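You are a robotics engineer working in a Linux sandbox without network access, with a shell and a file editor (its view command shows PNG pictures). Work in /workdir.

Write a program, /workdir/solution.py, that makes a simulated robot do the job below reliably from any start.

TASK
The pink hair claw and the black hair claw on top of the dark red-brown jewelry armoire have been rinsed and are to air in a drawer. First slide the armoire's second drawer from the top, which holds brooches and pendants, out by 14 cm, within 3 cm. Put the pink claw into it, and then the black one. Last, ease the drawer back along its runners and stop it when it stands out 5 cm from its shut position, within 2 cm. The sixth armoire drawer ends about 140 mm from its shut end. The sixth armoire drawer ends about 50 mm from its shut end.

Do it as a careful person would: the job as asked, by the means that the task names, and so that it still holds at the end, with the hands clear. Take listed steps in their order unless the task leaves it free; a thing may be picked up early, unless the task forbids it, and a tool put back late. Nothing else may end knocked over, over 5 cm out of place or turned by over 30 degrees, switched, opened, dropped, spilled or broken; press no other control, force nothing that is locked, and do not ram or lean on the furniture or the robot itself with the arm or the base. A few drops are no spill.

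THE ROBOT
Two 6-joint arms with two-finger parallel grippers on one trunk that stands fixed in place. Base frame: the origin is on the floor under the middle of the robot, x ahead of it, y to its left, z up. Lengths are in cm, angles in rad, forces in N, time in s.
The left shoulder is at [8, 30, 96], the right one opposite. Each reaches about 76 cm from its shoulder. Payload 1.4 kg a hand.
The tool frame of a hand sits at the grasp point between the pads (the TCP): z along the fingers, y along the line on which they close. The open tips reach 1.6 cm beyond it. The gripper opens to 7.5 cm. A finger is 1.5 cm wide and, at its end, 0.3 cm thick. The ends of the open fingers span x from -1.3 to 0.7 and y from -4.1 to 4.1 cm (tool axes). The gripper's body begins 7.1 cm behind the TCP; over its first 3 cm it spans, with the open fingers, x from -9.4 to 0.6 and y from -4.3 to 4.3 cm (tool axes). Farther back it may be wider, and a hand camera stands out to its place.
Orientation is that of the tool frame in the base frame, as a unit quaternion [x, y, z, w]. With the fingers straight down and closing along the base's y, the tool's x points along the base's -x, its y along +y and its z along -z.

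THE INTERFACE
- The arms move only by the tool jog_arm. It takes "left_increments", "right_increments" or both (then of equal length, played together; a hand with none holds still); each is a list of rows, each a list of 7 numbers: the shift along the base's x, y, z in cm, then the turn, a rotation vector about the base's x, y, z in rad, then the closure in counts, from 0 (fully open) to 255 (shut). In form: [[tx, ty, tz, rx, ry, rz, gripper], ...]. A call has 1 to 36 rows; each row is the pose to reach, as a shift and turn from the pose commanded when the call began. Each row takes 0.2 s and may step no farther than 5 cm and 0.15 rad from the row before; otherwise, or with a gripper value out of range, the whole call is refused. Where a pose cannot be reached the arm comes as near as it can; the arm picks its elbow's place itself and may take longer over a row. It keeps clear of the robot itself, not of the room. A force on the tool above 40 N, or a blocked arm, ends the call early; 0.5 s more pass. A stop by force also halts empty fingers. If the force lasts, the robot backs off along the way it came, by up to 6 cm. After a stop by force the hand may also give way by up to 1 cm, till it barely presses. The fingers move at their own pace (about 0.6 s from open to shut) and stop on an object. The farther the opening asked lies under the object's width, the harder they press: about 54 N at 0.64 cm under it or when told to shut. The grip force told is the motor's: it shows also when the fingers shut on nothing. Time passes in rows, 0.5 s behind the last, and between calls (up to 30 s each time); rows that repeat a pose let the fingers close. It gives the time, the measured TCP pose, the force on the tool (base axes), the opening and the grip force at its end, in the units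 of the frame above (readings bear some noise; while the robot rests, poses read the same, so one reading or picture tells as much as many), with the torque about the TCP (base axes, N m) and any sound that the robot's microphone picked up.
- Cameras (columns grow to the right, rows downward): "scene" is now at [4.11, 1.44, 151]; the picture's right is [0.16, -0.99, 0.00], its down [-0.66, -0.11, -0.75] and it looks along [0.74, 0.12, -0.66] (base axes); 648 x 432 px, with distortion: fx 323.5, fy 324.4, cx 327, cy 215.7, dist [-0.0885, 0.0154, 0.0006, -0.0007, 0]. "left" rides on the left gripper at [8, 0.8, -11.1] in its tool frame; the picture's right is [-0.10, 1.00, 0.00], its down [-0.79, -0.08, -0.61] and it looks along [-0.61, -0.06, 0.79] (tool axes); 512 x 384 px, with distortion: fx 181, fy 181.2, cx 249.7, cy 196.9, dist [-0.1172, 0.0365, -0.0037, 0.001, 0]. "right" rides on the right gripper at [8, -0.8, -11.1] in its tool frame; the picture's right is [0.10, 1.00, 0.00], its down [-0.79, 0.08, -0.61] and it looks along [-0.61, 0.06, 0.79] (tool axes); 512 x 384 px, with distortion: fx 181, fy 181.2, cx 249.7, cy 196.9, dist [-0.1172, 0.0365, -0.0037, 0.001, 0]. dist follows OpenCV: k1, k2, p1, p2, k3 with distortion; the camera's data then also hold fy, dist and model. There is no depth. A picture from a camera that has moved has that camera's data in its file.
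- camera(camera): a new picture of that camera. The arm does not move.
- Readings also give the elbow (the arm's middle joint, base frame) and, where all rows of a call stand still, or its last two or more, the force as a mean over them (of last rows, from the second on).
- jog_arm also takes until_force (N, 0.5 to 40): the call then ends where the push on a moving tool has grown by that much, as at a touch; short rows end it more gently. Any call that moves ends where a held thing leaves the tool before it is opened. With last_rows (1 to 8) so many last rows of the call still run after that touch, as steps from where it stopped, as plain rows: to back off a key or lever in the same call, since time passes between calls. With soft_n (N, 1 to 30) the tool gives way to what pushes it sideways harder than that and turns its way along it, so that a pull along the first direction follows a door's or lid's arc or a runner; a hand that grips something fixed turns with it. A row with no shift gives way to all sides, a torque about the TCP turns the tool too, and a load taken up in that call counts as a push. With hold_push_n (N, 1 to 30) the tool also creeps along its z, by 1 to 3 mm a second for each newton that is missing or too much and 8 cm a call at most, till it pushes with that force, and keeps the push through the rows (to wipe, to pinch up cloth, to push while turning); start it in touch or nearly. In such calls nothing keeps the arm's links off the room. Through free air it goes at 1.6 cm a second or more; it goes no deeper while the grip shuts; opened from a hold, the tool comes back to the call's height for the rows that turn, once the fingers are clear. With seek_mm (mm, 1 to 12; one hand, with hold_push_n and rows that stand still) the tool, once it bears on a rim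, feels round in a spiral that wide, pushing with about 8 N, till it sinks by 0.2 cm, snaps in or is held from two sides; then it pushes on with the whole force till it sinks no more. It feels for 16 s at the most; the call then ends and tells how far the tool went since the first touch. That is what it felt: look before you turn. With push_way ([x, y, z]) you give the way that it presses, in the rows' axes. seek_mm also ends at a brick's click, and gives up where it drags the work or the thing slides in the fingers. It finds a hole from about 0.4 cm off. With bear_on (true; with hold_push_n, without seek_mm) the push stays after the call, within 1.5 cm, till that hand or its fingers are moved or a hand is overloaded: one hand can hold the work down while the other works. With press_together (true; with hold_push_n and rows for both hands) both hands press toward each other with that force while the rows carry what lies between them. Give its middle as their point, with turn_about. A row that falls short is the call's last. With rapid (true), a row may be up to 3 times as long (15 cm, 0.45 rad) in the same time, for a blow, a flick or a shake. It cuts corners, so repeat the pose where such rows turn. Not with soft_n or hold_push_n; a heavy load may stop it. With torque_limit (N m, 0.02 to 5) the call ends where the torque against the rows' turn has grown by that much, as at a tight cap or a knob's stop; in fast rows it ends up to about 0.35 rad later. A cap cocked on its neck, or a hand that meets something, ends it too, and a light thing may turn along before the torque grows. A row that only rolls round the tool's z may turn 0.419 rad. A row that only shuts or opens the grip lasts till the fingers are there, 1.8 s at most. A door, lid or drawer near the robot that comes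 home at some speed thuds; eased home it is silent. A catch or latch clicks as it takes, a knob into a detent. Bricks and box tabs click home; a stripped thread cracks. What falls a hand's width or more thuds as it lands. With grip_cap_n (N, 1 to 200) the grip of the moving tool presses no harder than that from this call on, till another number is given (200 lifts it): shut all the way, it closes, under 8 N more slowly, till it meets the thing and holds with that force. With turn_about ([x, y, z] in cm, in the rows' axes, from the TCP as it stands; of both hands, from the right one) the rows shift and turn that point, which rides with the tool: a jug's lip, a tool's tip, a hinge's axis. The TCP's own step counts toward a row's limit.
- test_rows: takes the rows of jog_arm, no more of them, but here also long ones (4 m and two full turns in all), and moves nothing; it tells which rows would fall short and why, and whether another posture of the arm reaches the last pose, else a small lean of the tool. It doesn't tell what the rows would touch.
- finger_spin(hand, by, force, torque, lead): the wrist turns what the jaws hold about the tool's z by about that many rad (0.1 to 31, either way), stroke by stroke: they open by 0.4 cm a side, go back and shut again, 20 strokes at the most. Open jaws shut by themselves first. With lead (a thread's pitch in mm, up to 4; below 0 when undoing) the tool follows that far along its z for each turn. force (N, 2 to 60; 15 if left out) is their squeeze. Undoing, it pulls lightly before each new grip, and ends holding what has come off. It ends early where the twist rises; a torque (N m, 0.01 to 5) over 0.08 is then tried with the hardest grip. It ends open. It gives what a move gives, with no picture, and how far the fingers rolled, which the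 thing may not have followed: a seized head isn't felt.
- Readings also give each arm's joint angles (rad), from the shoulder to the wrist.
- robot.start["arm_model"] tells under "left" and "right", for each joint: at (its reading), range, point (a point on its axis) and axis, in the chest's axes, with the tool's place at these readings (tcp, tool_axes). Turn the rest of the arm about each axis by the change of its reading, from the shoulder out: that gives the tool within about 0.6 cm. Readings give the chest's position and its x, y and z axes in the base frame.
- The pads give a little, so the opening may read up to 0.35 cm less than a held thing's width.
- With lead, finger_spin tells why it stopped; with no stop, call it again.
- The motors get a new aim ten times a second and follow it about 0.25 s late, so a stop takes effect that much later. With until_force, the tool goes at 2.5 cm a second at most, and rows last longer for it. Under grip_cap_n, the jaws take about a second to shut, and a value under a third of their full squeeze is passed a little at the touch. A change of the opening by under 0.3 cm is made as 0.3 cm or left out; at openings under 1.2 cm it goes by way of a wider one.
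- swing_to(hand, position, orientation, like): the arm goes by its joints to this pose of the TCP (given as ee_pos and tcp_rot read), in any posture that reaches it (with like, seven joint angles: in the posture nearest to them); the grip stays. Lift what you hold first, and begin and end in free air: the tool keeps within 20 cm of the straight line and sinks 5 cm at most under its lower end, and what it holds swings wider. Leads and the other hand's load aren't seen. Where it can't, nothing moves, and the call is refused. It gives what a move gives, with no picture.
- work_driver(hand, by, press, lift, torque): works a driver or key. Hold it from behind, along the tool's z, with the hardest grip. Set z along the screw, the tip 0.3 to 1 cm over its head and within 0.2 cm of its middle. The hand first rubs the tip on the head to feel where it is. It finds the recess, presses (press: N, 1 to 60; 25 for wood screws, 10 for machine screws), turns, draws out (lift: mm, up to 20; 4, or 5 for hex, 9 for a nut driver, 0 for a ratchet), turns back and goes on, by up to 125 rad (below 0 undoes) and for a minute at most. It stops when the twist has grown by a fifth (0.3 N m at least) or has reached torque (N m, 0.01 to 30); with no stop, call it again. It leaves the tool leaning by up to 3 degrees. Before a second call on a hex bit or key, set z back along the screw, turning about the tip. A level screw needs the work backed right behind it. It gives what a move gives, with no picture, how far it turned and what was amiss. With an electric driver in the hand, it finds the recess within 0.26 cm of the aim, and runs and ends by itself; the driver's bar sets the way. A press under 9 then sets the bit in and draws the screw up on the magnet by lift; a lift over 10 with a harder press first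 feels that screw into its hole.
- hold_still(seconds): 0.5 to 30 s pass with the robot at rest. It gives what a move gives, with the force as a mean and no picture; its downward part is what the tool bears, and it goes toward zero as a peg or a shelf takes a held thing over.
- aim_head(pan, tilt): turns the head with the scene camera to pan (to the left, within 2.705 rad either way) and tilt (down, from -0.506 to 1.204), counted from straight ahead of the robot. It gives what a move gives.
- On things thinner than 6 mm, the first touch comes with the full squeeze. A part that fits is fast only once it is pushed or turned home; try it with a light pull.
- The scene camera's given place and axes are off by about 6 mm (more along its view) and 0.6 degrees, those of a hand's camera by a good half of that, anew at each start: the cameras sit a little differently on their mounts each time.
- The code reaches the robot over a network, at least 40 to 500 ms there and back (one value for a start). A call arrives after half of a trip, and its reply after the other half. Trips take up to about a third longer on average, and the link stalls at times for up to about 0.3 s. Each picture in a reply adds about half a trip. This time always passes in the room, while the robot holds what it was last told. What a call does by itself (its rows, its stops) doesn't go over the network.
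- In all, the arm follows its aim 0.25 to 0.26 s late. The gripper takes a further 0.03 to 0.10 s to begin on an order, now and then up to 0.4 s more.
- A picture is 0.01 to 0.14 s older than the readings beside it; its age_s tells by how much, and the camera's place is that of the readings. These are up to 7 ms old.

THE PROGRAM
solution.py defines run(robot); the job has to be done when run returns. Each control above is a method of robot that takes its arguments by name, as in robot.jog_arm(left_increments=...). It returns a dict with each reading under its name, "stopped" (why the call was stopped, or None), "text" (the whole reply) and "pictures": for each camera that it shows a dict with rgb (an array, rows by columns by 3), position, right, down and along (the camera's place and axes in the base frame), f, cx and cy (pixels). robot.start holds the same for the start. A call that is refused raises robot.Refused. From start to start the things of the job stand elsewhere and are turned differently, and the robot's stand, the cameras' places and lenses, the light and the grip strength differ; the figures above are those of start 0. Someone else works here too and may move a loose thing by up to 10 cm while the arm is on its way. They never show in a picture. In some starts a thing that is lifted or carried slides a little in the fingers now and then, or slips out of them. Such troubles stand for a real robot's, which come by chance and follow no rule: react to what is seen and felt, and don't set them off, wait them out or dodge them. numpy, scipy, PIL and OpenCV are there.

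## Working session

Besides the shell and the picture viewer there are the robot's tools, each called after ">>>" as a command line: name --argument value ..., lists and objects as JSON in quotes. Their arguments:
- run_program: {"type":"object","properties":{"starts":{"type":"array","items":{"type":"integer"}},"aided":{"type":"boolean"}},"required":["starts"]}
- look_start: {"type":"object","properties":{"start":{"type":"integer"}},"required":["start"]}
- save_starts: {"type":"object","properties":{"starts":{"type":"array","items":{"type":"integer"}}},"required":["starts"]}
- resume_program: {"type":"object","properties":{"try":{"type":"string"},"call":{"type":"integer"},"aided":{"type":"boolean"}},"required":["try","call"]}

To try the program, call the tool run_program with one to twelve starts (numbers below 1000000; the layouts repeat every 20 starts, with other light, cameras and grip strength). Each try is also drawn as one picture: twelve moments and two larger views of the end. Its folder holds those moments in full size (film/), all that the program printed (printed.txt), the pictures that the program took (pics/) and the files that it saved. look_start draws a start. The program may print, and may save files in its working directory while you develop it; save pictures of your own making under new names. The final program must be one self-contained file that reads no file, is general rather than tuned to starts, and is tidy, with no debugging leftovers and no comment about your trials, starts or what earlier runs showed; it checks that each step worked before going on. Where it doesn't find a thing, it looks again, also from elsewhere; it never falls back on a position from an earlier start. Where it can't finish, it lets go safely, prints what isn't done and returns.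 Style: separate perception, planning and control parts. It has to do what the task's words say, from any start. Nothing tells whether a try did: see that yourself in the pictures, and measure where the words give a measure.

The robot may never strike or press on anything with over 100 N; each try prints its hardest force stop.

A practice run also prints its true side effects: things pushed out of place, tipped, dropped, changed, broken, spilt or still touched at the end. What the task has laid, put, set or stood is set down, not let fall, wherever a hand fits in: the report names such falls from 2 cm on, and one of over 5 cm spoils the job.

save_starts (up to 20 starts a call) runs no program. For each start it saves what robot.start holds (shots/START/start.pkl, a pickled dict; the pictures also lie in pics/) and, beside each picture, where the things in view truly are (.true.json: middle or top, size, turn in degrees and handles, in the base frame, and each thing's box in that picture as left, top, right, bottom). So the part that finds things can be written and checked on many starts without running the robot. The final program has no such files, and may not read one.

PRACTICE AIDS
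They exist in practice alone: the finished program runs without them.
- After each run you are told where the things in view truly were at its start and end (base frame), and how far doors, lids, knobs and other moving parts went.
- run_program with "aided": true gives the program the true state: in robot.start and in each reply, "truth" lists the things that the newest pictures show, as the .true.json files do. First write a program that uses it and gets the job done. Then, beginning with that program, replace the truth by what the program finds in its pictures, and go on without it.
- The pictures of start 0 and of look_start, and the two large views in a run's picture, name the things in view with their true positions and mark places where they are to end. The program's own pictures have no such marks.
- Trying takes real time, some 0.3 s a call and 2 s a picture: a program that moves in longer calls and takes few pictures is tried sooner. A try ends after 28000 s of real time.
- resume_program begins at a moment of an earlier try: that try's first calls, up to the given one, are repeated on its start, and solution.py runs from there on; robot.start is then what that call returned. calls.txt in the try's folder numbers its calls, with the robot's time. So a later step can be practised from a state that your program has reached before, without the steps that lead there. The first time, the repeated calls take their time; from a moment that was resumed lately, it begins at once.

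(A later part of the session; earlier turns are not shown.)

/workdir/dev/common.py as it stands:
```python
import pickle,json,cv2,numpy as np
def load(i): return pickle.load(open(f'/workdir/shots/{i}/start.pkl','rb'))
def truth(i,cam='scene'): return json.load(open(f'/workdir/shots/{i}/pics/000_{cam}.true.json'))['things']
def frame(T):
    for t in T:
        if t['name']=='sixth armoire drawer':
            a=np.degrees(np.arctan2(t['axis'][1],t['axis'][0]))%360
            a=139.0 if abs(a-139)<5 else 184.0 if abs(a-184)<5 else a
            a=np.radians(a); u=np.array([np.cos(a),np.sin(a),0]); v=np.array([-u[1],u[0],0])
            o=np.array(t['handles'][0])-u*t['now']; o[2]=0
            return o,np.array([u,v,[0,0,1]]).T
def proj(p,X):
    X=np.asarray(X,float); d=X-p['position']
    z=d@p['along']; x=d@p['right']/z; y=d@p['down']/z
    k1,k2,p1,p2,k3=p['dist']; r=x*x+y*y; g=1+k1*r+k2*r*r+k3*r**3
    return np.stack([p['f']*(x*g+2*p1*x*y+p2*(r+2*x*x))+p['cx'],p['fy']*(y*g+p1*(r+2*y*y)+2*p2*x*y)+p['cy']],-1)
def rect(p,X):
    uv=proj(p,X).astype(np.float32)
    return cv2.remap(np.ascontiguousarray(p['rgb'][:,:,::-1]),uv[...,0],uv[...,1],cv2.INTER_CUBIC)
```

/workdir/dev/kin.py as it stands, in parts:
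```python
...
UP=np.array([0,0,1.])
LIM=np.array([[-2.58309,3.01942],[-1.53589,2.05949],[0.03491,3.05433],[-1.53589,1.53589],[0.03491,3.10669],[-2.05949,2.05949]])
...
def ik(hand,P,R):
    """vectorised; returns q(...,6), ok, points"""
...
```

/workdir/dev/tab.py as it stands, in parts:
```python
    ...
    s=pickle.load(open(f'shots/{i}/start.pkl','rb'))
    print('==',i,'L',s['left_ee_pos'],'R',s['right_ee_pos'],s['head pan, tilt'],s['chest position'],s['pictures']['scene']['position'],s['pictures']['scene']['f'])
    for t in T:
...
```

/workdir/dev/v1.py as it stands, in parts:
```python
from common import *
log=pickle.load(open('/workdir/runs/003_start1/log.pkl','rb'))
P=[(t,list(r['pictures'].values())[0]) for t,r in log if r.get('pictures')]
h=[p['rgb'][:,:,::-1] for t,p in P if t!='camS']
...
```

View /workdir/view/a.png

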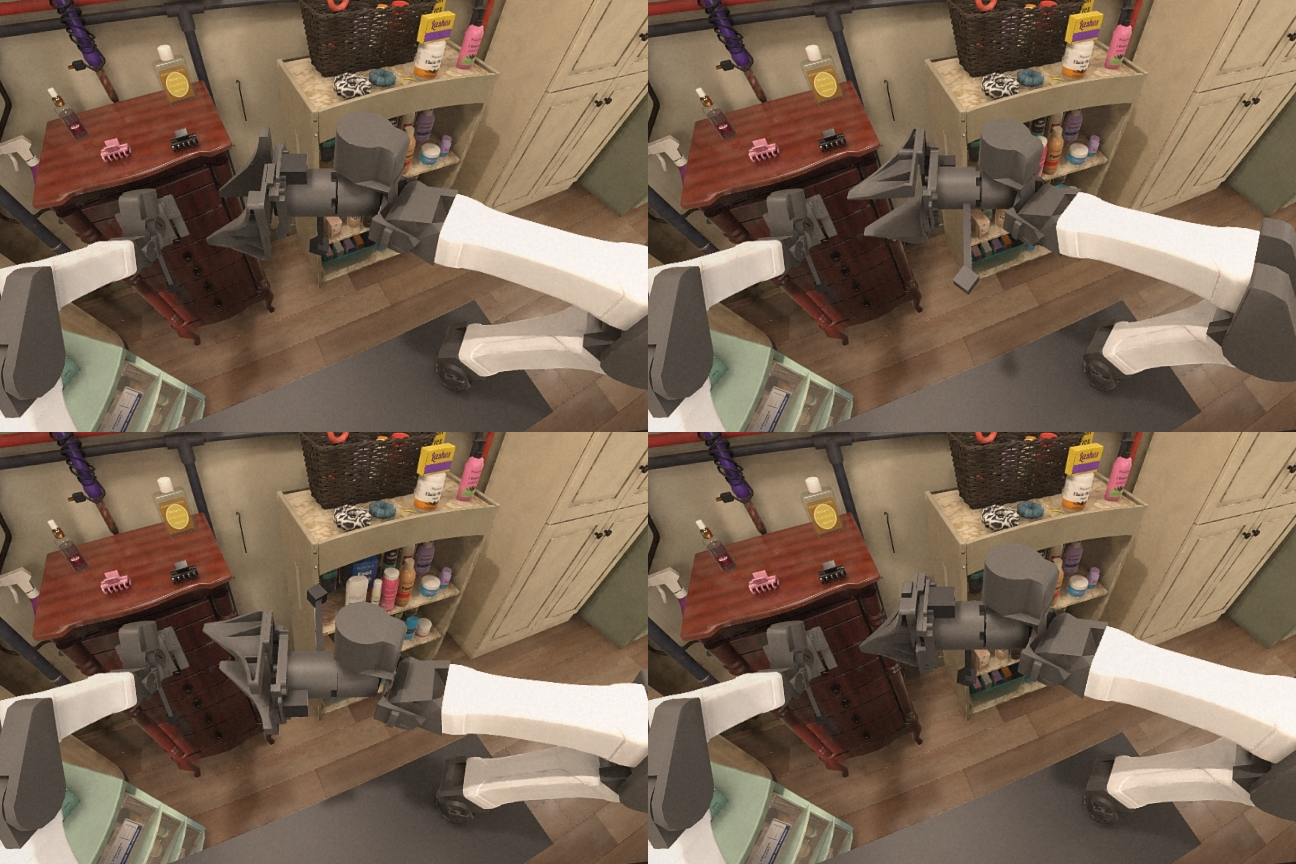

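View /workdir/view/b.png

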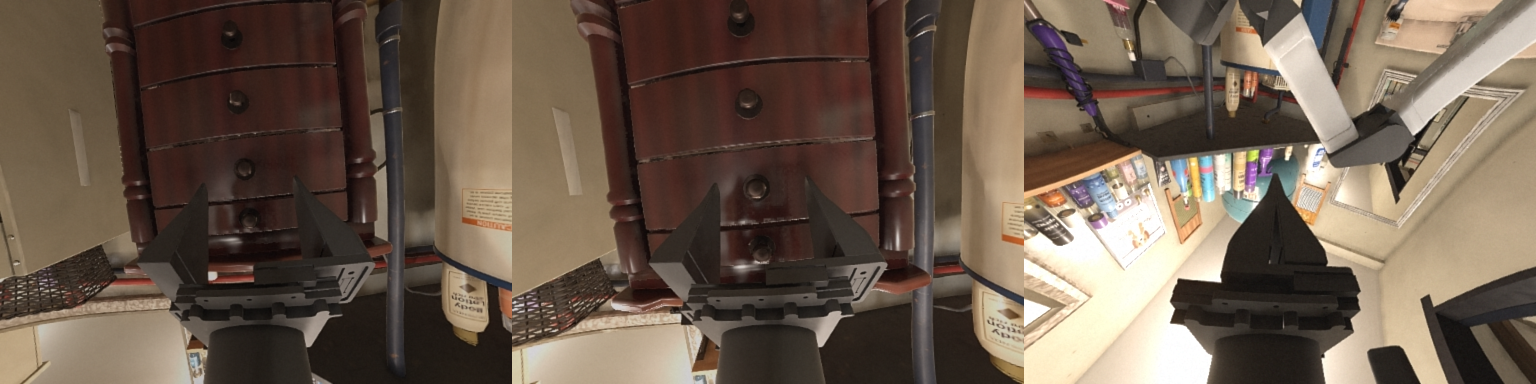

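View /workdir/runs/003_start1/film.png

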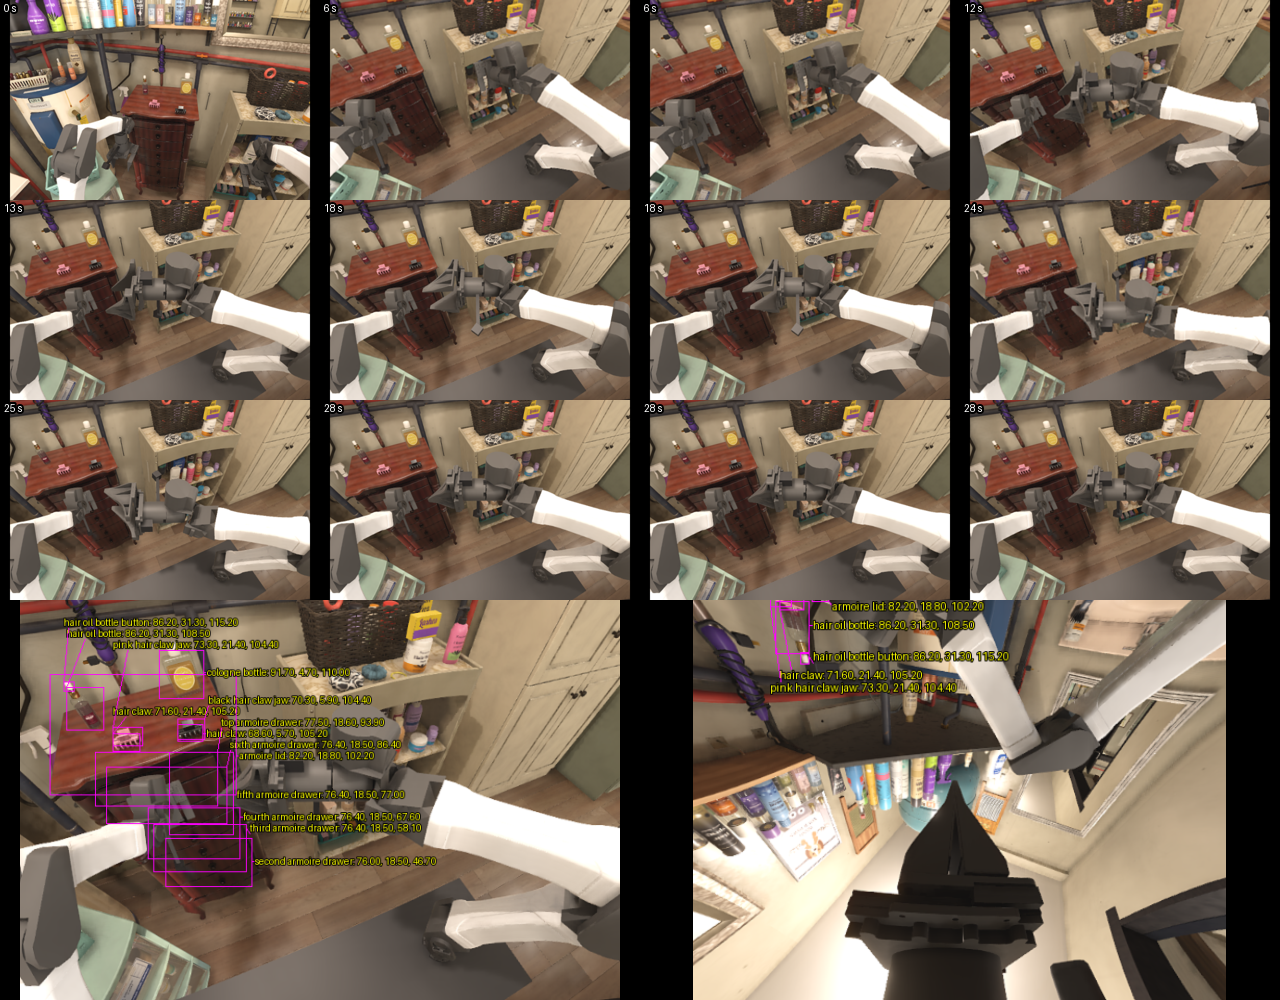

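```bash
cd /workdir; cat > dev/v2.py <<'E'
from common import *
from scipy.spatial.transform import Rotation as Rot
log=pickle.load(open('/workdir/runs/003_start1/log.pkl','rb'))
last=None; out=[]
for t,r in log:
    if 'left_ee_pos' in r: last=r
    if t=='camS':
        p=r['pictures']['scene']; P=np.array(last['right_ee_pos']); R=Rot.from_quat(last['right_tcp_rot']).as_matrix()
        k=len(out)
        Z,A=np.meshgrid(np.arange(4,-32,-1/18),np.arange(-14,12,1/18))
        if k in (1,2): X=np.stack([A,A*0,Z],-1)
        else: X=np.stack([A*0-4.4,A,Z],-1)
        im=rect(p,P+X@R.T); im=(255*(im/255)**0.7).astype(np.uint8)
        for g in range(-30,4,5): cv2.line(im,(int((4-g)*18),0),(int((4-g)*18),999),(0,255,255)); cv2.putText(im,str(g),(int((4-g)*18),12),0,.4,(0,255,255))
        for g in range(-10,12,5): cv2.line(im,(0,int((g+14)*18)),(999,int((g+14)*18)),(0,255,255)); cv2.putText(im,str(g),(0,int((g+14)*18)),0,.4,(0,255,255))
        out.append(im); print((p['position']-P)@R)
cv2.imwrite('/workdir/view/a.png',np.vstack([np.hstack(out[:2]),np.hstack(out[2:4])]))
h=[r['pictures']['left'] for t,r in log if t=='camL']
o=[]
for p in h:
    uv=proj(p,[[63.2,17.4,87.8],[63.2,17.4,95],[63.2,17.4,78.5],[63.2,17.4,69.1]])
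    im=cv2.resize(p['rgb'][60:300,170:330,::-1],None,fx=4,fy=4,interpolation=cv2.INTER_CUBIC); im=(255*(im/255)**0.6).astype(np.uint8)
    for a in uv: cv2.circle(im,(int((a[0]-170+.5)*4),int((a[1]-60+.5)*4)),3,(0,255,0),-1)
    o.append(im)
cv2.imwrite('/workdir/view/b.png',np.hstack(o))
E
cd dev; python3 v2.py
```

```text
[-31.54683087  26.82342324 -13.22081798]
[ 25.60103273  31.37273585 -12.7931102 ]
[-27.11679278 -31.47193073 -13.08256954]
[-32.04983634  25.7206518  -13.02625662]
```

View /workdir/view/a.png

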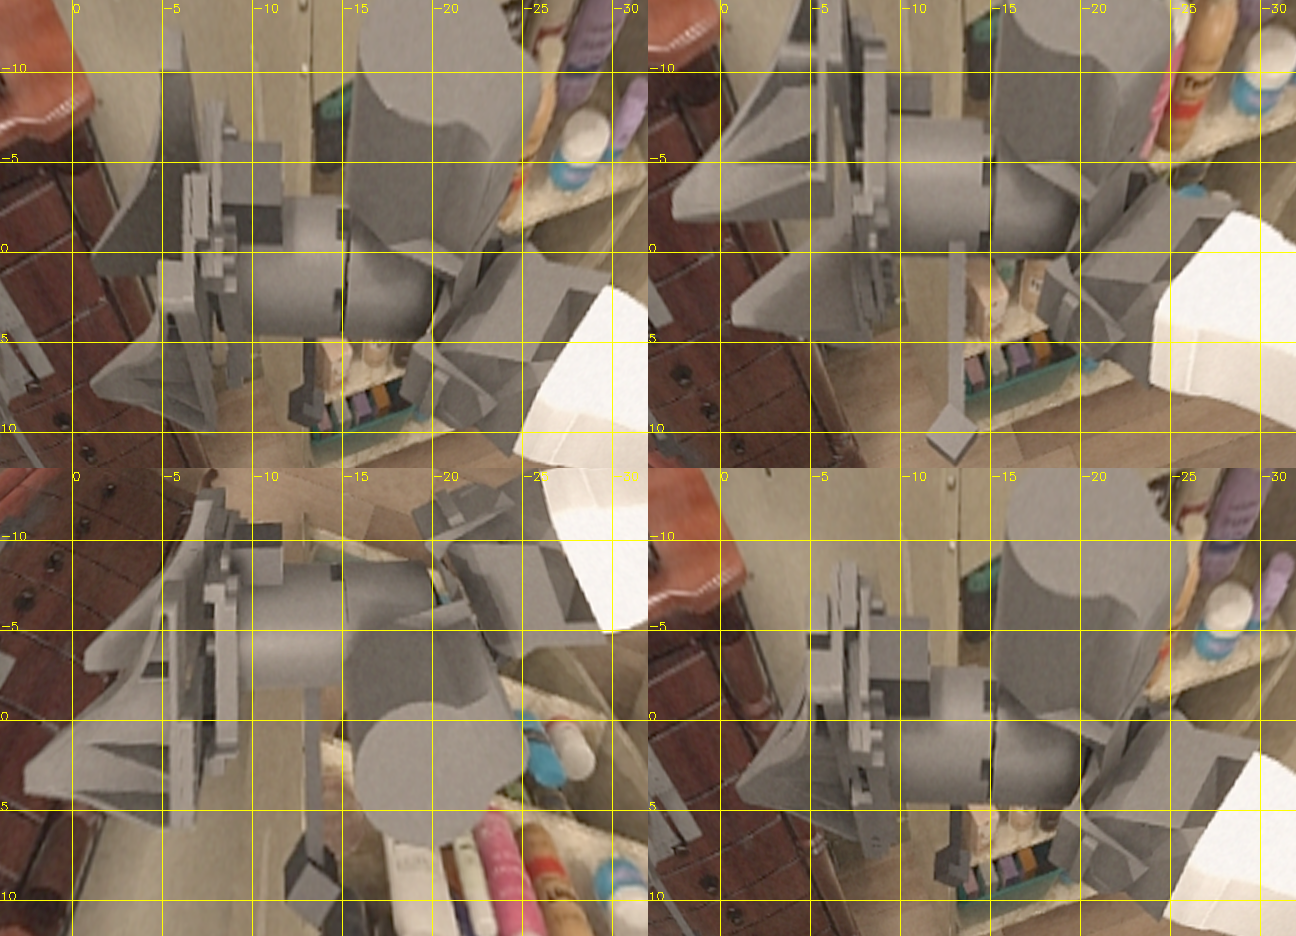

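View /workdir/view/b.png

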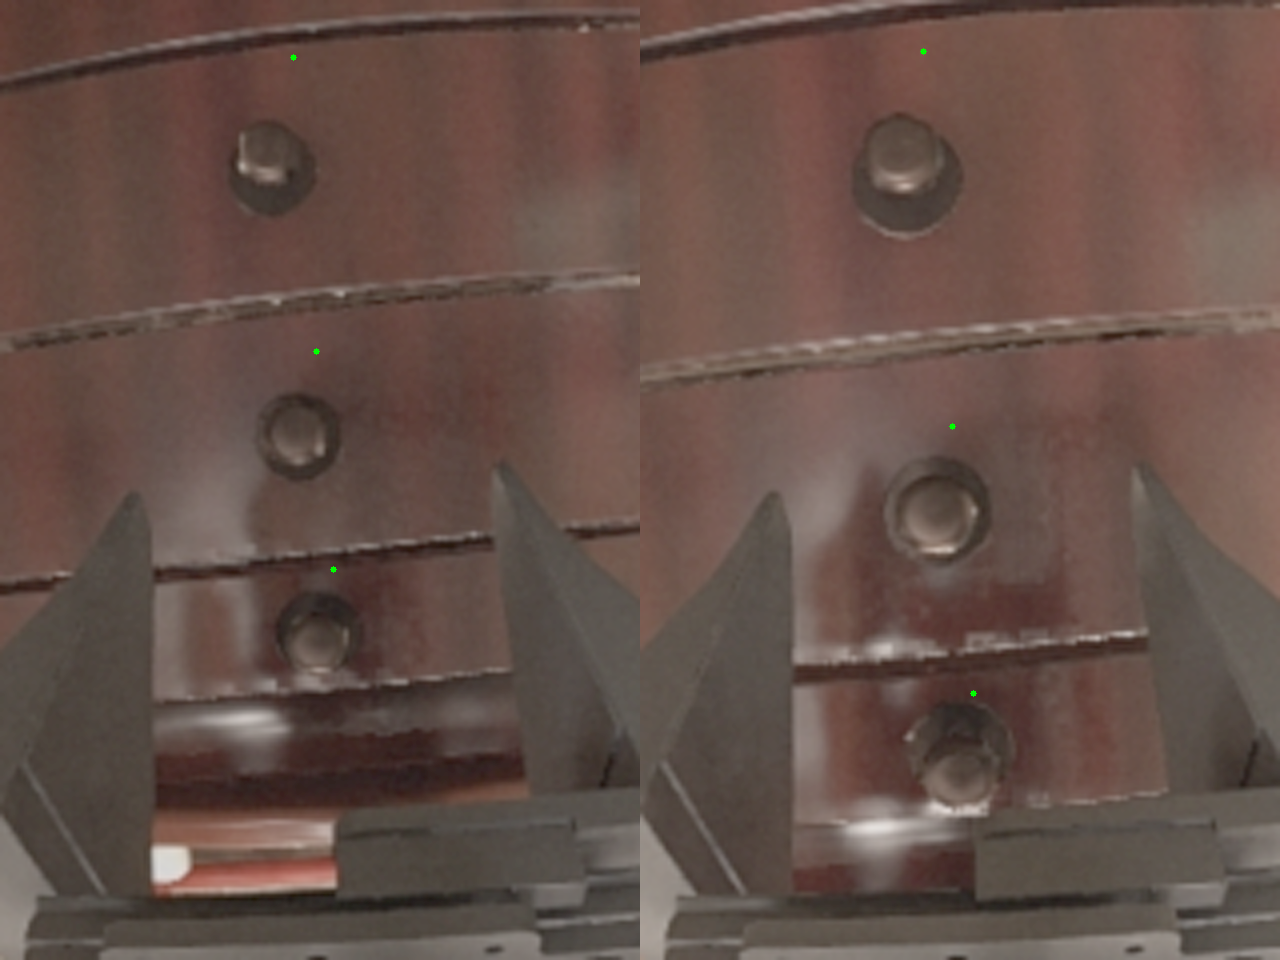

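```bash
cd /workdir; cat > dev/v3.py <<'E'
from common import *
from scipy.spatial.transform import Rotation as Rot
from scipy.optimize import least_squares
log=pickle.load(open('/workdir/runs/003_start1/log.pkl','rb'))
last=None; V=[]
for t,r in log:
    if 'left_ee_pos' in r: last=r
    if t=='camL': V.append((r['pictures']['left'],np.array(last['left_ee_pos']),Rot.from_quat(last['left_tcp_rot']).as_matrix()))
base=[np.array([(272,168),(298,436),(317,632)])/4-.5+[170,60],np.array([(267,181),(298,509),(320,748)])/4-.5+[170,60]]
head=[np.array([(262,150),(297,437),(316,648)])/4-.5+[170,60],np.array([(263,150),(299,511),(320,772)])/4-.5+[170,60]]
u=np.array([-.9976,-.0698,0]); K=np.array([[63.2,17.4,z] for z in (78.5,87.8,95)])
def res(x):
    o=[]
    for (p,P,R),b,h in zip(V,base,head):
        E=Rot.from_rotvec(x[:3]).as_matrix(); q=dict(p)
        q['position']=P+x[3:6]+E@(p['position']-P)
        for k in('right','down','along'): q[k]=E@p[k]
        o+= [(proj(q,K-u*x[6])-b).ravel(),(proj(q,K+u*x[7])-h).ravel()]
    return np.concatenate(o+[[(x[7]-.5)*5]])
r=least_squares(res,np.zeros(8)); print(np.degrees(r.x[:3]),r.x[3:],np.abs(r.fun).max())
for p,P,R in V: print(P,(p['position']-P)@R, np.array([p[k]@R for k in('right','down','along')]).round(3), ((K[1]-u*r.x[6]-p['position'])@p['along']))
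E
cd dev; python3 v3.py
cat > reach.py <<'E'
from common import *
from kin import *
import itertools
def claws(i):
    out=[]
    for t in truth(i):
        if t['name']=='hair claw':
            y=np.radians(t['yaw']); a=np.array([np.cos(y),np.sin(y),0]); w=np.array([-a[1],a[0],0])
            out.append((np.array(t['centre'])-w*0.8,a,w,t))
    return out
if __name__=='__main__':
  for i in range(20):
    for c,a,w,t in claws(i):
        c=c.copy(); c[2]=104.8; line=f"{i} {c[:2].round(0)} {t['yaw']}: "
        for hand in('left','right'):
          for nm,y0 in(('W',w),('L',a)):
            best=None
            for pit in range(0,91,5):
              for s in (1,-1):
                y=y0*s; f=np.cross(y,UP); th=np.radians(pit)
                z=f*np.sin(th)-UP*np.cos(th); R=np.array([np.cross(y,z),y,z]).T
                q,D=ik(hand,c,R)
                if D<50.8 and (q>LIM[:,0]+.08).all() and (q<LIM[:,1]-.08).all(): best=pit; break
              if best is not None: break
            line+=f' {hand[0]}{nm}={best}'
        print(line)
E
python3 reach.py
```

```text
[0.84106469 3.39938224 3.30015187] [-0.57448351  0.2474604  -1.85279607  1.30835181  0.50000017] 1.6323216566620147
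[52.73 17.15 92.3 ] [  8.01297622   0.64279743 -11.09119126] [[-0.096  0.995  0.002]
 [-0.785 -0.075 -0.615]
 [-0.611 -0.06   0.789]] 24.688435137987472
[58.04 17.42 89.81] [  8.03071305   0.70448765 -11.14048226] [[-0.097  0.995  0.002]
 [-0.788 -0.076 -0.611]
 [-0.608 -0.061  0.791]] 19.840427209361174
0 [ 48. -14.] 137.0:  lW=55 lL=None rW=45 rL=25
0 [ 60. -10.] 114.0:  lW=75 lL=None rW=None rL=45
1 [72. 21.] 89.0:  lW=None lL=65 rW=None rL=None
1 [69.  6.] 94.0:  lW=None lL=75 rW=None rL=90
2 [71.  9.] -158.0:  lW=85 lL=None rW=None rL=None
2 [54. -5.] -104.0:  lW=None lL=55 rW=55 rL=50
3 [ 66. -16.] 38.0:  lW=None lL=None rW=60 rL=90
3 [ 60. -24.] 113.0:  lW=None lL=None rW=None rL=45
4 [ 70. -37.] 22.0:  lW=None lL=None rW=65 rL=90
4 [ 61. -34.] -119.0:  lW=None lL=None rW=80 rL=45
5 [ 65. -17.] 127.0:  lW=None lL=None rW=85 rL=55
5 [ 56. -37.] -135.0:  lW=None lL=None rW=50 rL=40
6 [ 65. -23.] 121.0:  lW=None lL=None rW=85 rL=55
6 [ 53. -33.] -157.0:  lW=None lL=None rW=30 rL=50
7 [60. 42.] 174.0:  lW=45 lL=None rW=None rL=None
7 [59.  3.] 36.0:  lW=85 lL=55 rW=60 rL=None
8 [ 61. -10.] -33.0:  lW=70 lL=None rW=70 rL=55
8 [ 45. -30.] -168.0:  lW=None lL=85 rW=15 rL=None
9 [ 75. -18.] -31.0:  lW=None lL=None rW=90 rL=None
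9 [ 64. -21.] -84.0:  lW=None lL=None rW=None rL=50
10 [56. 46.] 4.0:  lW=40 lL=None rW=None rL=None
10 [63. 12.] -17.0:  lW=50 lL=None rW=None rL=None
11 [ 61. -14.] 5.0:  lW=None lL=None rW=50 rL=None
11 [ 50. -22.] -138.0:  lW=None lL=70 rW=25 rL=40
12 [ 58. -28.] -76.0:  lW=None lL=None rW=None rL=35
12 [ 61. -11.] 176.0:  lW=80 lL=None rW=50 rL=85
13 [ 48. -30.] 79.0:  lW=None lL=None rW=None rL=20
13 [ 62. -23.] 30.0:  lW=None lL=None rW=50 rL=85
14 [66. -5.] 167.0:  lW=75 lL=None rW=75 rL=90
14 [ 63. -21.] 58.0:  lW=None lL=None rW=65 rL=55
15 [ 64. -30.] 139.0:  lW=None lL=None rW=60 rL=65
15 [ 62. -42.] -3.0:  lW=None lL=None rW=45 rL=None
16 [63. 36.] -22.0:  lW=50 lL=75 rW=None rL=None
16 [58. 18.] 59.0:  lW=None lL=40 rW=80 rL=None
17 [ 72. -11.] -74.0:  lW=None lL=None rW=None rL=70
17 [ 61. -33.] -110.0:  lW=None lL=None rW=None rL=45
18 [61. 38.] -81.0:  lW=None lL=45 rW=None rL=None
18 [67. 18.] 4.0:  lW=60 lL=None rW=None rL=None
19 [57.  1.] -136.0:  lW=None lL=50 rW=50 rL=None
19 [ 51. -18.] 156.0:  lW=70 lL=None rW=30 rL=35
```

```bash
cd /workdir; cat > dev/head.py <<'E'
import numpy as np, pickle
from scipy.spatial.transform import Rotation as Rot
def tool(az,pitch,roll=0):
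    R0=np.array([[-1,0,0],[0,1,0],[0,0,-1.]])
    return Rot.from_euler('z',az,degrees=True).as_matrix()@Rot.from_euler('y',-pitch,degrees=True).as_matrix()@R0@Rot.from_euler('z',roll,degrees=True).as_matrix()
class H:
    def __init__(s,robot): s.robot=robot; s.log=[]; s.r=robot.start
    def rec(s,tag,r,hand=None):
        s.log.append((tag,r))
        if 'left_ee_pos' in r: s.r=r
        if hand: print(tag,r['stopped'],r['time'],r[hand+'_ee_pos'],'F',r[hand+'_force'],'gap',r[hand+'_finger_gap'],r[hand+'_finger_force'],[l for l in r['text'].split('\n') if 'ound' in l],[t['now'] for t in r.get('truth',[]) if 'sixth' in t['name']])
        return r
    def go(s,hand,P,R,g=0,step=3,**kw):
        r=s.r; p=np.array(r[hand+'_ee_pos']); Rm=Rot.from_quat(r[hand+'_tcp_rot'])
        d=np.array(P)-p; w=(Rot.from_matrix(R)*Rm.inv()).as_rotvec()
        return s.jog(hand,d,w,g,step,**kw)
    def jog(s,hand,d,w=(0,0,0),g=0,step=3,**kw):
        d=np.array(d,float); w=np.array(w,float)
        n=int(max(np.linalg.norm(d)/step,np.linalg.norm(w)/0.12))+1
        rows=[[*(d*k/n),*(w*k/n),g] for k in range(1,n+1)]
        return s.rec('go',s.robot.jog_arm(**{hand+'_increments':rows},**kw),hand)
    def cam(s,c): return s.rec('cam',s.robot.camera(camera=c))
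    def head(s,p,t): return s.rec('head',s.robot.aim_head(pan=p,tilt=t))
    def save(s): pickle.dump(s.log,open('log.pkl','wb'))
E
cat dev/head.py > solution.py; cat >> solution.py <<'E'
def run(robot):
    h=H(robot); u=np.array([-.9976,-.0698,0])
    h.head(0.27,0.8)
    h.go('left',[40,17.4,100],tool(0,45))
    h.go('left',[53,17.4,92],tool(1,63),130)
    h.go('left',[60,17.0,89.8],tool(1,63),130)
    h.cam('left')
    h.jog('left',-u*4.5,g=130,step=0.4,until_force=6)
    h.cam('left')
    h.jog('left',u*0.2,g=130)
    h.jog('left',u*0,g=255)
    h.cam('left')
    h.jog('left',u*7,g=255,step=1)
    h.cam('left')
    h.jog('left',u*7,g=255,step=1)
    h.cam('left'); h.cam('scene')
    h.jog('left',u*0,g=100)
    h.jog('left',u*5,g=100)
    h.cam('left')
    h.go('left',[45,17,108],tool(4,45))
    h.cam('left')
    h.go('left',[52,17,100],tool(4,30))
    h.cam('left')
    h.go('left',[42,30,112],tool(4,45))
    h.cam('scene')
    h.save()
E
cat > dev/pics.py <<'E'
import sys,glob,cv2,numpy as np
run=sys.argv[1]; cam=sys.argv[2]; cols=int(sys.argv[3]); sel=sys.argv[4:] 
d=glob.glob(f'/workdir/runs/{run}*')[0]
F=sorted(glob.glob(f'{d}/pics/*_{cam}.png'))
if sel: F=[F[int(i)] for i in sel]
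ims=[]
for f in F:
    im=cv2.imread(f); im=(255*(im/255)**0.8).astype(np.uint8); cv2.putText(im,f.split('/')[-1][:3],(3,18),0,.6,(0,255,255),2); ims.append(im)
while len(ims)%cols: ims.append(ims[0]*0)
cv2.imwrite('/workdir/view/a.png',np.vstack([np.hstack(ims[j:j+cols]) for j in range(0,len(ims),cols)]))
E
```

```text
(no output)
```

>>> run_program --starts '[1]' --aided true

```text
start 1: the program crashed; ended at 15 s after 13 calls; force stops 0; side effects: armoire drawer6 is still touched; picture: runs/004_start1/film.png
truly, at the start (base frame, cm): sixth armoire drawer middle [76.4, 18.5, 86.4], slid to 0.0 (shut 0.0, open 20.0); hair claw middle [71.6, 21.4, 105.2], turned 89.0 degrees; hair claw middle [68.6, 5.7, 105.2], turned 94.0 degrees; face wash tube middle [39.8, 52.7, 81.7], turned -60.0 degrees; round hairbrush middle [34.8, 58.1, 79.2], turned -90.0 degrees; green bubble bath bottle flip top middle [47.3, 58.1, 83.0], turned to -0.0 degrees (shut 0.0, open 150.0); scrunchie middle [22.6, 51.5, 73.6]; bubble bath bottle middle [47.4, 58.2, 77.5], turned -48.0 degrees; shower caddy middle [39.1, 60.2, 80.7], turned -48.0 degrees; witch hazel bottle cap middle [30.0, 62.8, 82.2], turned -60.0 degrees; witch hazel bottle middle [30.0, 62.8, 77.5], turned -60.0 degrees; deodorant stick cap middle [74.2, -42.9, 82.1], turned -98.0 degrees; pink hair claw jaw middle [73.3, 21.4, 104.4], turned to -0.0 degrees (shut 0.0, open 45.0); hair roller middle [38.9, 43.7, 52.7], turned -90.0 degrees; deodorant stick middle [74.2, -42.9, 74.7], turned -98.0 degrees; top armoire drawer middle [77.5, 18.6, 93.9], slid to 0.0 (shut 0.0, open 20.0)
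truly, at the end (base frame, cm): sixth armoire drawer middle [63.4, 17.6, 86.4], slid to 13.05 (shut 0.0, open 20.0); hair claw middle [71.6, 21.4, 105.2], turned 89.0 degrees; sixth armoire drawer tray top [69.0, 18.1, 84.1], turned -86.0 degrees; hair claw middle [68.6, 5.7, 105.2], turned 94.0 degrees; brooch middle [61.2, 8.5, 84.5], turned 136.0 degrees; brooch middle [68.8, 18.1, 84.5], turned -178.0 degrees; pendant middle [69.8, 9.3, 84.5], turned -167.0 degrees; pendant middle [68.4, 26.8, 84.5], turned -77.0 degrees; black hair claw jaw middle [70.3, 5.9, 104.4], turned to -0.0 degrees (shut 0.0, open 45.0); top armoire drawer middle [77.5, 18.6, 93.9], slid to 0.0 (shut 0.0, open 20.0); fifth armoire drawer middle [76.4, 18.5, 77.0], slid to 0.0 (shut 0.0, open 20.0); pink hair claw jaw middle [73.3, 21.4, 104.4], turned to -0.0 degrees (shut 0.0, open 45.0); fourth armoire drawer middle [76.4, 18.5, 67.6], slid to 0.0 (shut 0.0, open 20.0); armoire lid middle [82.2, 18.8, 102.2], turned to -0.0 degrees (shut 0.0, open 88.0); deodorant stick cap middle [74.2, -42.9, 82.1], turned -98.0 degrees; deodorant stick middle [74.2, -42.9, 74.7], turned -98.0 degrees
truly, parts that move: sixth armoire drawer slides from 0 (shut) to 200 (open) mm: 0 at the start, 0 to 130.5 on the way, 130.5 at the end; green bubble bath bottle flip top turns from 0 (shut) to 150 (open) degrees: -0 at the start, -0 to -0 on the way, -0 at the end; pink hair claw jaw turns from 0 (shut) to 45 (open) degrees: -0 at the start, -0 to -0 on the way, -0 at the end; top armoire drawer slides from 0 (shut) to 200 (open) mm: 0 at the start, 0 to 0 on the way, 0 at the end; black hair claw jaw turns from 0 (shut) to 45 (open) degrees: -0 at the start, -0 to -0 on the way, -0 at the end; fifth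 armoire drawer slides from 0 (shut) to 200 (open) mm: 0 at the start, 0 to 0 on the way, 0 at the end; armoire lid turns from 0 (shut) to 88 (open) degrees: -0 at the start, -0 to -0 on the way, -0 at the end; fourth armoire drawer slides from 0 (shut) to 200 (open) mm: 0 at the start, 0 to 0 on the way, 0 at the end
go None 3.2 [39.93, 17.44, 99.82] F [5.7, -1.6, 2.6] gap 7.5 0.0 [] [0.0]
go None 5.0 [52.74, 17.25, 92.23] F [-2.7, 0.3, 2.9] gap 3.69 0.2 [] [0.0]
go None 6.2 [60.23, 17.07, 90.24] F [-7.6, 2.8, 0.8] gap 3.69 0.0 [] [0.0]
go stopped in row 9 (left hand): the force on the tool changed by as much as was asked; the commanded pose now lies on the row's line, as far along as the tool got 8.7 [62.77, 17.09, 90.22] F [1.6, -0.9, 1.1] gap 3.69 0.0 [] [-0.0]
go None 9.6 [62.59, 17.11, 90.0] F [3.4, -0.7, -0.8] gap 3.69 0.1 [] [-0.0]
go None 10.6 [62.58, 17.08, 89.97] F [3.3, -1.6, 0.6] gap 2.01 54.8 [] [0.0]
go None 12.9 [56.44, 16.45, 90.05] F [10.8, -4.4, -0.4] gap 2.01 54.8 [] [6.02]
Traceback (most recent call last):
  File "solution.py", line 39, in run
    h.jog('left',u*7,g=255,step=1)
    ~~~~~^^^^^^^^^^^^^^^^^^^^^^^^^
  File "solution.py", line 21, in jog
    return s.rec('go',s.robot.jog_arm(**{hand+'_increments':rows},**kw),hand)
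           ~~~~~^^^^^^^^^^^^^^^^^^^^^^^^^^^^^^^^^^^^^^^^^^^^^^^^^^^^^^^^^^^^^
  File "solution.py", line 11, in rec
    if hand: print(tag,r['stopped'],r['time'],r[hand+'_ee_pos'],'F',r[hand+'_force'],'gap',r[hand+'_finger_gap'],r[hand+'_finger_force'],[l for l in r['text'].split('\n') if 'ound' in l],[t['now'] for t in r.get('truth',[]) if 'sixth' in t['name']])
                                                                                                                                                                                            ~^^^^^^^
KeyError: 'now'
```

```bash
cd /workdir; sed -i "s/if 'sixth' in t\['name'\]/if t['name']=='sixth armoire drawer'/" dev/head.py solution.py
```

```text
(no output)
```

>>> run_program --starts '[1]' --aided true

```text
start 1: the program ran to its end; ended at 24 s after 24 calls; force stops 0; side effects: none; picture: runs/005_start1/film.png
truly, at the start (base frame, cm): sixth armoire drawer middle [76.4, 18.5, 86.4], slid to 0.0 (shut 0.0, open 20.0); hair claw middle [71.6, 21.4, 105.2], turned 89.0 degrees; hair claw middle [68.6, 5.7, 105.2], turned 94.0 degrees; face wash tube middle [39.8, 52.7, 81.7], turned -60.0 degrees; round hairbrush middle [34.8, 58.1, 79.2], turned -90.0 degrees; green bubble bath bottle flip top middle [47.3, 58.1, 83.0], turned to -0.0 degrees (shut 0.0, open 150.0); scrunchie middle [22.6, 51.5, 73.6]; bubble bath bottle middle [47.4, 58.2, 77.5], turned -48.0 degrees; shower caddy middle [39.1, 60.2, 80.7], turned -48.0 degrees; witch hazel bottle cap middle [30.0, 62.8, 82.2], turned -60.0 degrees; witch hazel bottle middle [30.0, 62.8, 77.5], turned -60.0 degrees; deodorant stick cap middle [74.2, -42.9, 82.1], turned -98.0 degrees; pink hair claw jaw middle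 [73.3, 21.4, 104.4], turned to -0.0 degrees (shut 0.0, open 45.0); hair roller middle [38.9, 43.7, 52.7], turned -90.0 degrees; deodorant stick middle [74.2, -42.9, 74.7], turned -98.0 degrees; top armoire drawer middle [77.5, 18.6, 93.9], slid to 0.0 (shut 0.0, open 20.0)
truly, at the end (base frame, cm): sixth armoire drawer middle [63.4, 17.6, 86.4], slid to 13.1 (shut 0.0, open 20.0); hair claw middle [71.6, 21.4, 105.2], turned 89.0 degrees; sixth armoire drawer tray top [68.9, 18.1, 84.1], turned -86.0 degrees; hair claw middle [68.6, 5.7, 105.2], turned 94.0 degrees; brooch middle [59.8, 26.7, 84.5], turned 141.0 degrees; pink hair claw jaw middle [73.3, 21.4, 104.4], turned to -0.0 degrees (shut 0.0, open 45.0); pendant middle [68.4, 26.8, 84.5], turned -77.0 degrees; deodorant stick cap middle [74.2, -42.9, 82.1], turned -98.0 degrees; black hair claw jaw middle [70.3, 5.9, 104.4], turned to -0.0 degrees (shut 0.0, open 45.0); face wash tube middle [39.8, 52.7, 81.7], turned -60.0 degrees; brooch middle [61.1, 8.5, 84.5], turned 136.0 degrees; brooch middle [68.8, 18.1, 84.5], turned -178.0 degrees; deodorant stick middle [74.2, -42.9, 74.7], turned -98.0 degrees; green bubble bath bottle flip top middle [47.3, 58.1, 83.0], turned to -0.0 degrees (shut 0.0, open 150.0); top armoire drawer middle [77.5, 18.6, 93.9], slid to 0.0 (shut 0.0, open 20.0); blue lotion bottle pump middle [42.4, 63.7, 86.8], slid to -0.0 (shut 0.0, open 1.2)
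truly, parts that move: sixth armoire drawer slides from 0 (shut) to 200 (open) mm: 0 at the start, 0 to 131 on the way, 131 at the end; green bubble bath bottle flip top turns from 0 (shut) to 150 (open) degrees: -0 at the start, -0 to -0 on the way, -0 at the end; pink hair claw jaw turns from 0 (shut) to 45 (open) degrees: -0 at the start, -0 to -0 on the way, -0 at the end; top armoire drawer slides from 0 (shut) to 200 (open) mm: 0 at the start, 0 to 0 on the way, 0 at the end; black hair claw jaw turns from 0 (shut) to 45 (open) degrees: -0 at the start, -0 to -0 on the way, -0 at the end; fifth armoire drawer slides from 0 (shut) to 200 (open) mm: 0 at the start, 0 to 0 on the way, 0 at the end; armoire lid turns from 0 (shut) to 88 (open) degrees: -0 at the start, -0 to -0 on the way, -0 at the end; fourth armoire drawer slides from 0 (shut) to 200 (open) mm: 0 at the start, 0 to 0 on the way, 0 at the end
go None 3.2 [39.98, 17.46, 99.79] F [3.8, -0.6, 0.4] gap 7.5 0.0 [] [0.0]
go None 5.0 [52.78, 17.21, 92.41] F [-2.1, 0.0, 1.7] gap 3.69 0.2 [] [0.0]
go None 6.2 [60.15, 17.08, 90.15] F [-5.9, 2.4, 0.7] gap 3.69 0.0 [] [0.0]
go stopped in row 9 (left hand): the force on the tool changed by as much as was asked; the commanded pose now lies on the row's line, as far along as the tool got 8.7 [62.78, 17.14, 89.99] F [1.0, -0.7, 0.9] gap 3.69 0.0 [] [-0.0]
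go None 9.8 [62.58, 17.01, 89.82] F [7.0, -1.5, -0.8] gap 3.69 0.0 [] [-0.0]
go None 10.8 [62.59, 17.04, 89.73] F [2.6, -1.1, -0.9] gap 2.01 55.4 [] [0.0]
go None 13.2 [56.4, 16.4, 89.77] F [11.6, -2.8, -0.6] gap 2.01 55.2 [] [6.04]
go None 15.5 [49.31, 15.82, 89.67] F [10.7, -3.5, -0.5] gap 2.01 55.0 [] [13.1]
go None 16.7 [48.85, 15.95, 89.77] F [3.7, -1.2, -2.2] gap 4.5 0.1 [] [13.1]
go None 17.7 [43.72, 15.79, 89.83] F [4.1, -1.7, -1.3] gap 4.5 0.1 [] [13.1]
go None 20.0 [44.73, 16.92, 108.22] F [-3.7, 3.2, -4.5] gap 7.5 0.0 [] [13.1]
go None 21.6 [52.21, 16.9, 100.23] F [-10.1, 3.4, -5.4] gap 7.5 0.1 [] [13.1]
go None 23.7 [42.19, 30.14, 111.82] F [-0.2, 0.3, -0.9] gap 7.5 0.1 [] [13.1]
```

```bash
cd /workdir; python3 dev/pics.py 005 left 3 2 3 5 6 7 8; python3 - <<'E'
import pickle,cv2,glob,numpy as np
log=pickle.load(open(glob.glob('runs/005*')[0]+'/log.pkl','rb'))
for t in log[-1][1]['truth']:
    if any(k in t['name'] for k in('brooch','pendant','tray','lid','sixth','oil')): print(t)
im=log[-1][1]['pictures']['scene']['rgb'][:,:,::-1]
cv2.imwrite('view/b.png',cv2.resize((255*(im[90:330,200:440]/255)**.8).astype(np.uint8),None,fx=4,fy=4,interpolation=cv2.INTER_CUBIC))
E
```

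```text
{'name': 'sixth armoire drawer', 'centre': [63.4, 17.6, 86.4], 'handles': [[50.1, 16.5, 87.8]], 'moves': 'slides', 'axis': [-1.0, -0.07, 0.0], 'now': 13.1, 'shut_open': [0.0, 20.0]}
{'name': 'sixth armoire drawer tray', 'top': [68.9, 18.1, 84.1], 'size': [28.8, 27.8], 'yaw': -86.0}
{'name': 'brooch', 'centre': [59.8, 26.7, 84.5], 'size': [3.6, 3.6, 0.8], 'yaw': 141.0, 'tilt': 0, 'foot_top_z': [84.1, 84.9]}
{'name': 'pendant', 'centre': [68.4, 26.8, 84.5], 'size': [2.6, 2.6, 0.8], 'yaw': -77.0, 'tilt': 0, 'foot_top_z': [84.1, 84.9]}
{'name': 'brooch', 'centre': [61.1, 8.5, 84.5], 'size': [3.6, 3.6, 0.8], 'yaw': 136.0, 'tilt': 0, 'foot_top_z': [84.1, 84.9]}
{'name': 'brooch', 'centre': [68.8, 18.1, 84.5], 'size': [3.6, 3.6, 0.8], 'yaw': -178.0, 'tilt': 0, 'foot_top_z': [84.1, 84.9]}
```

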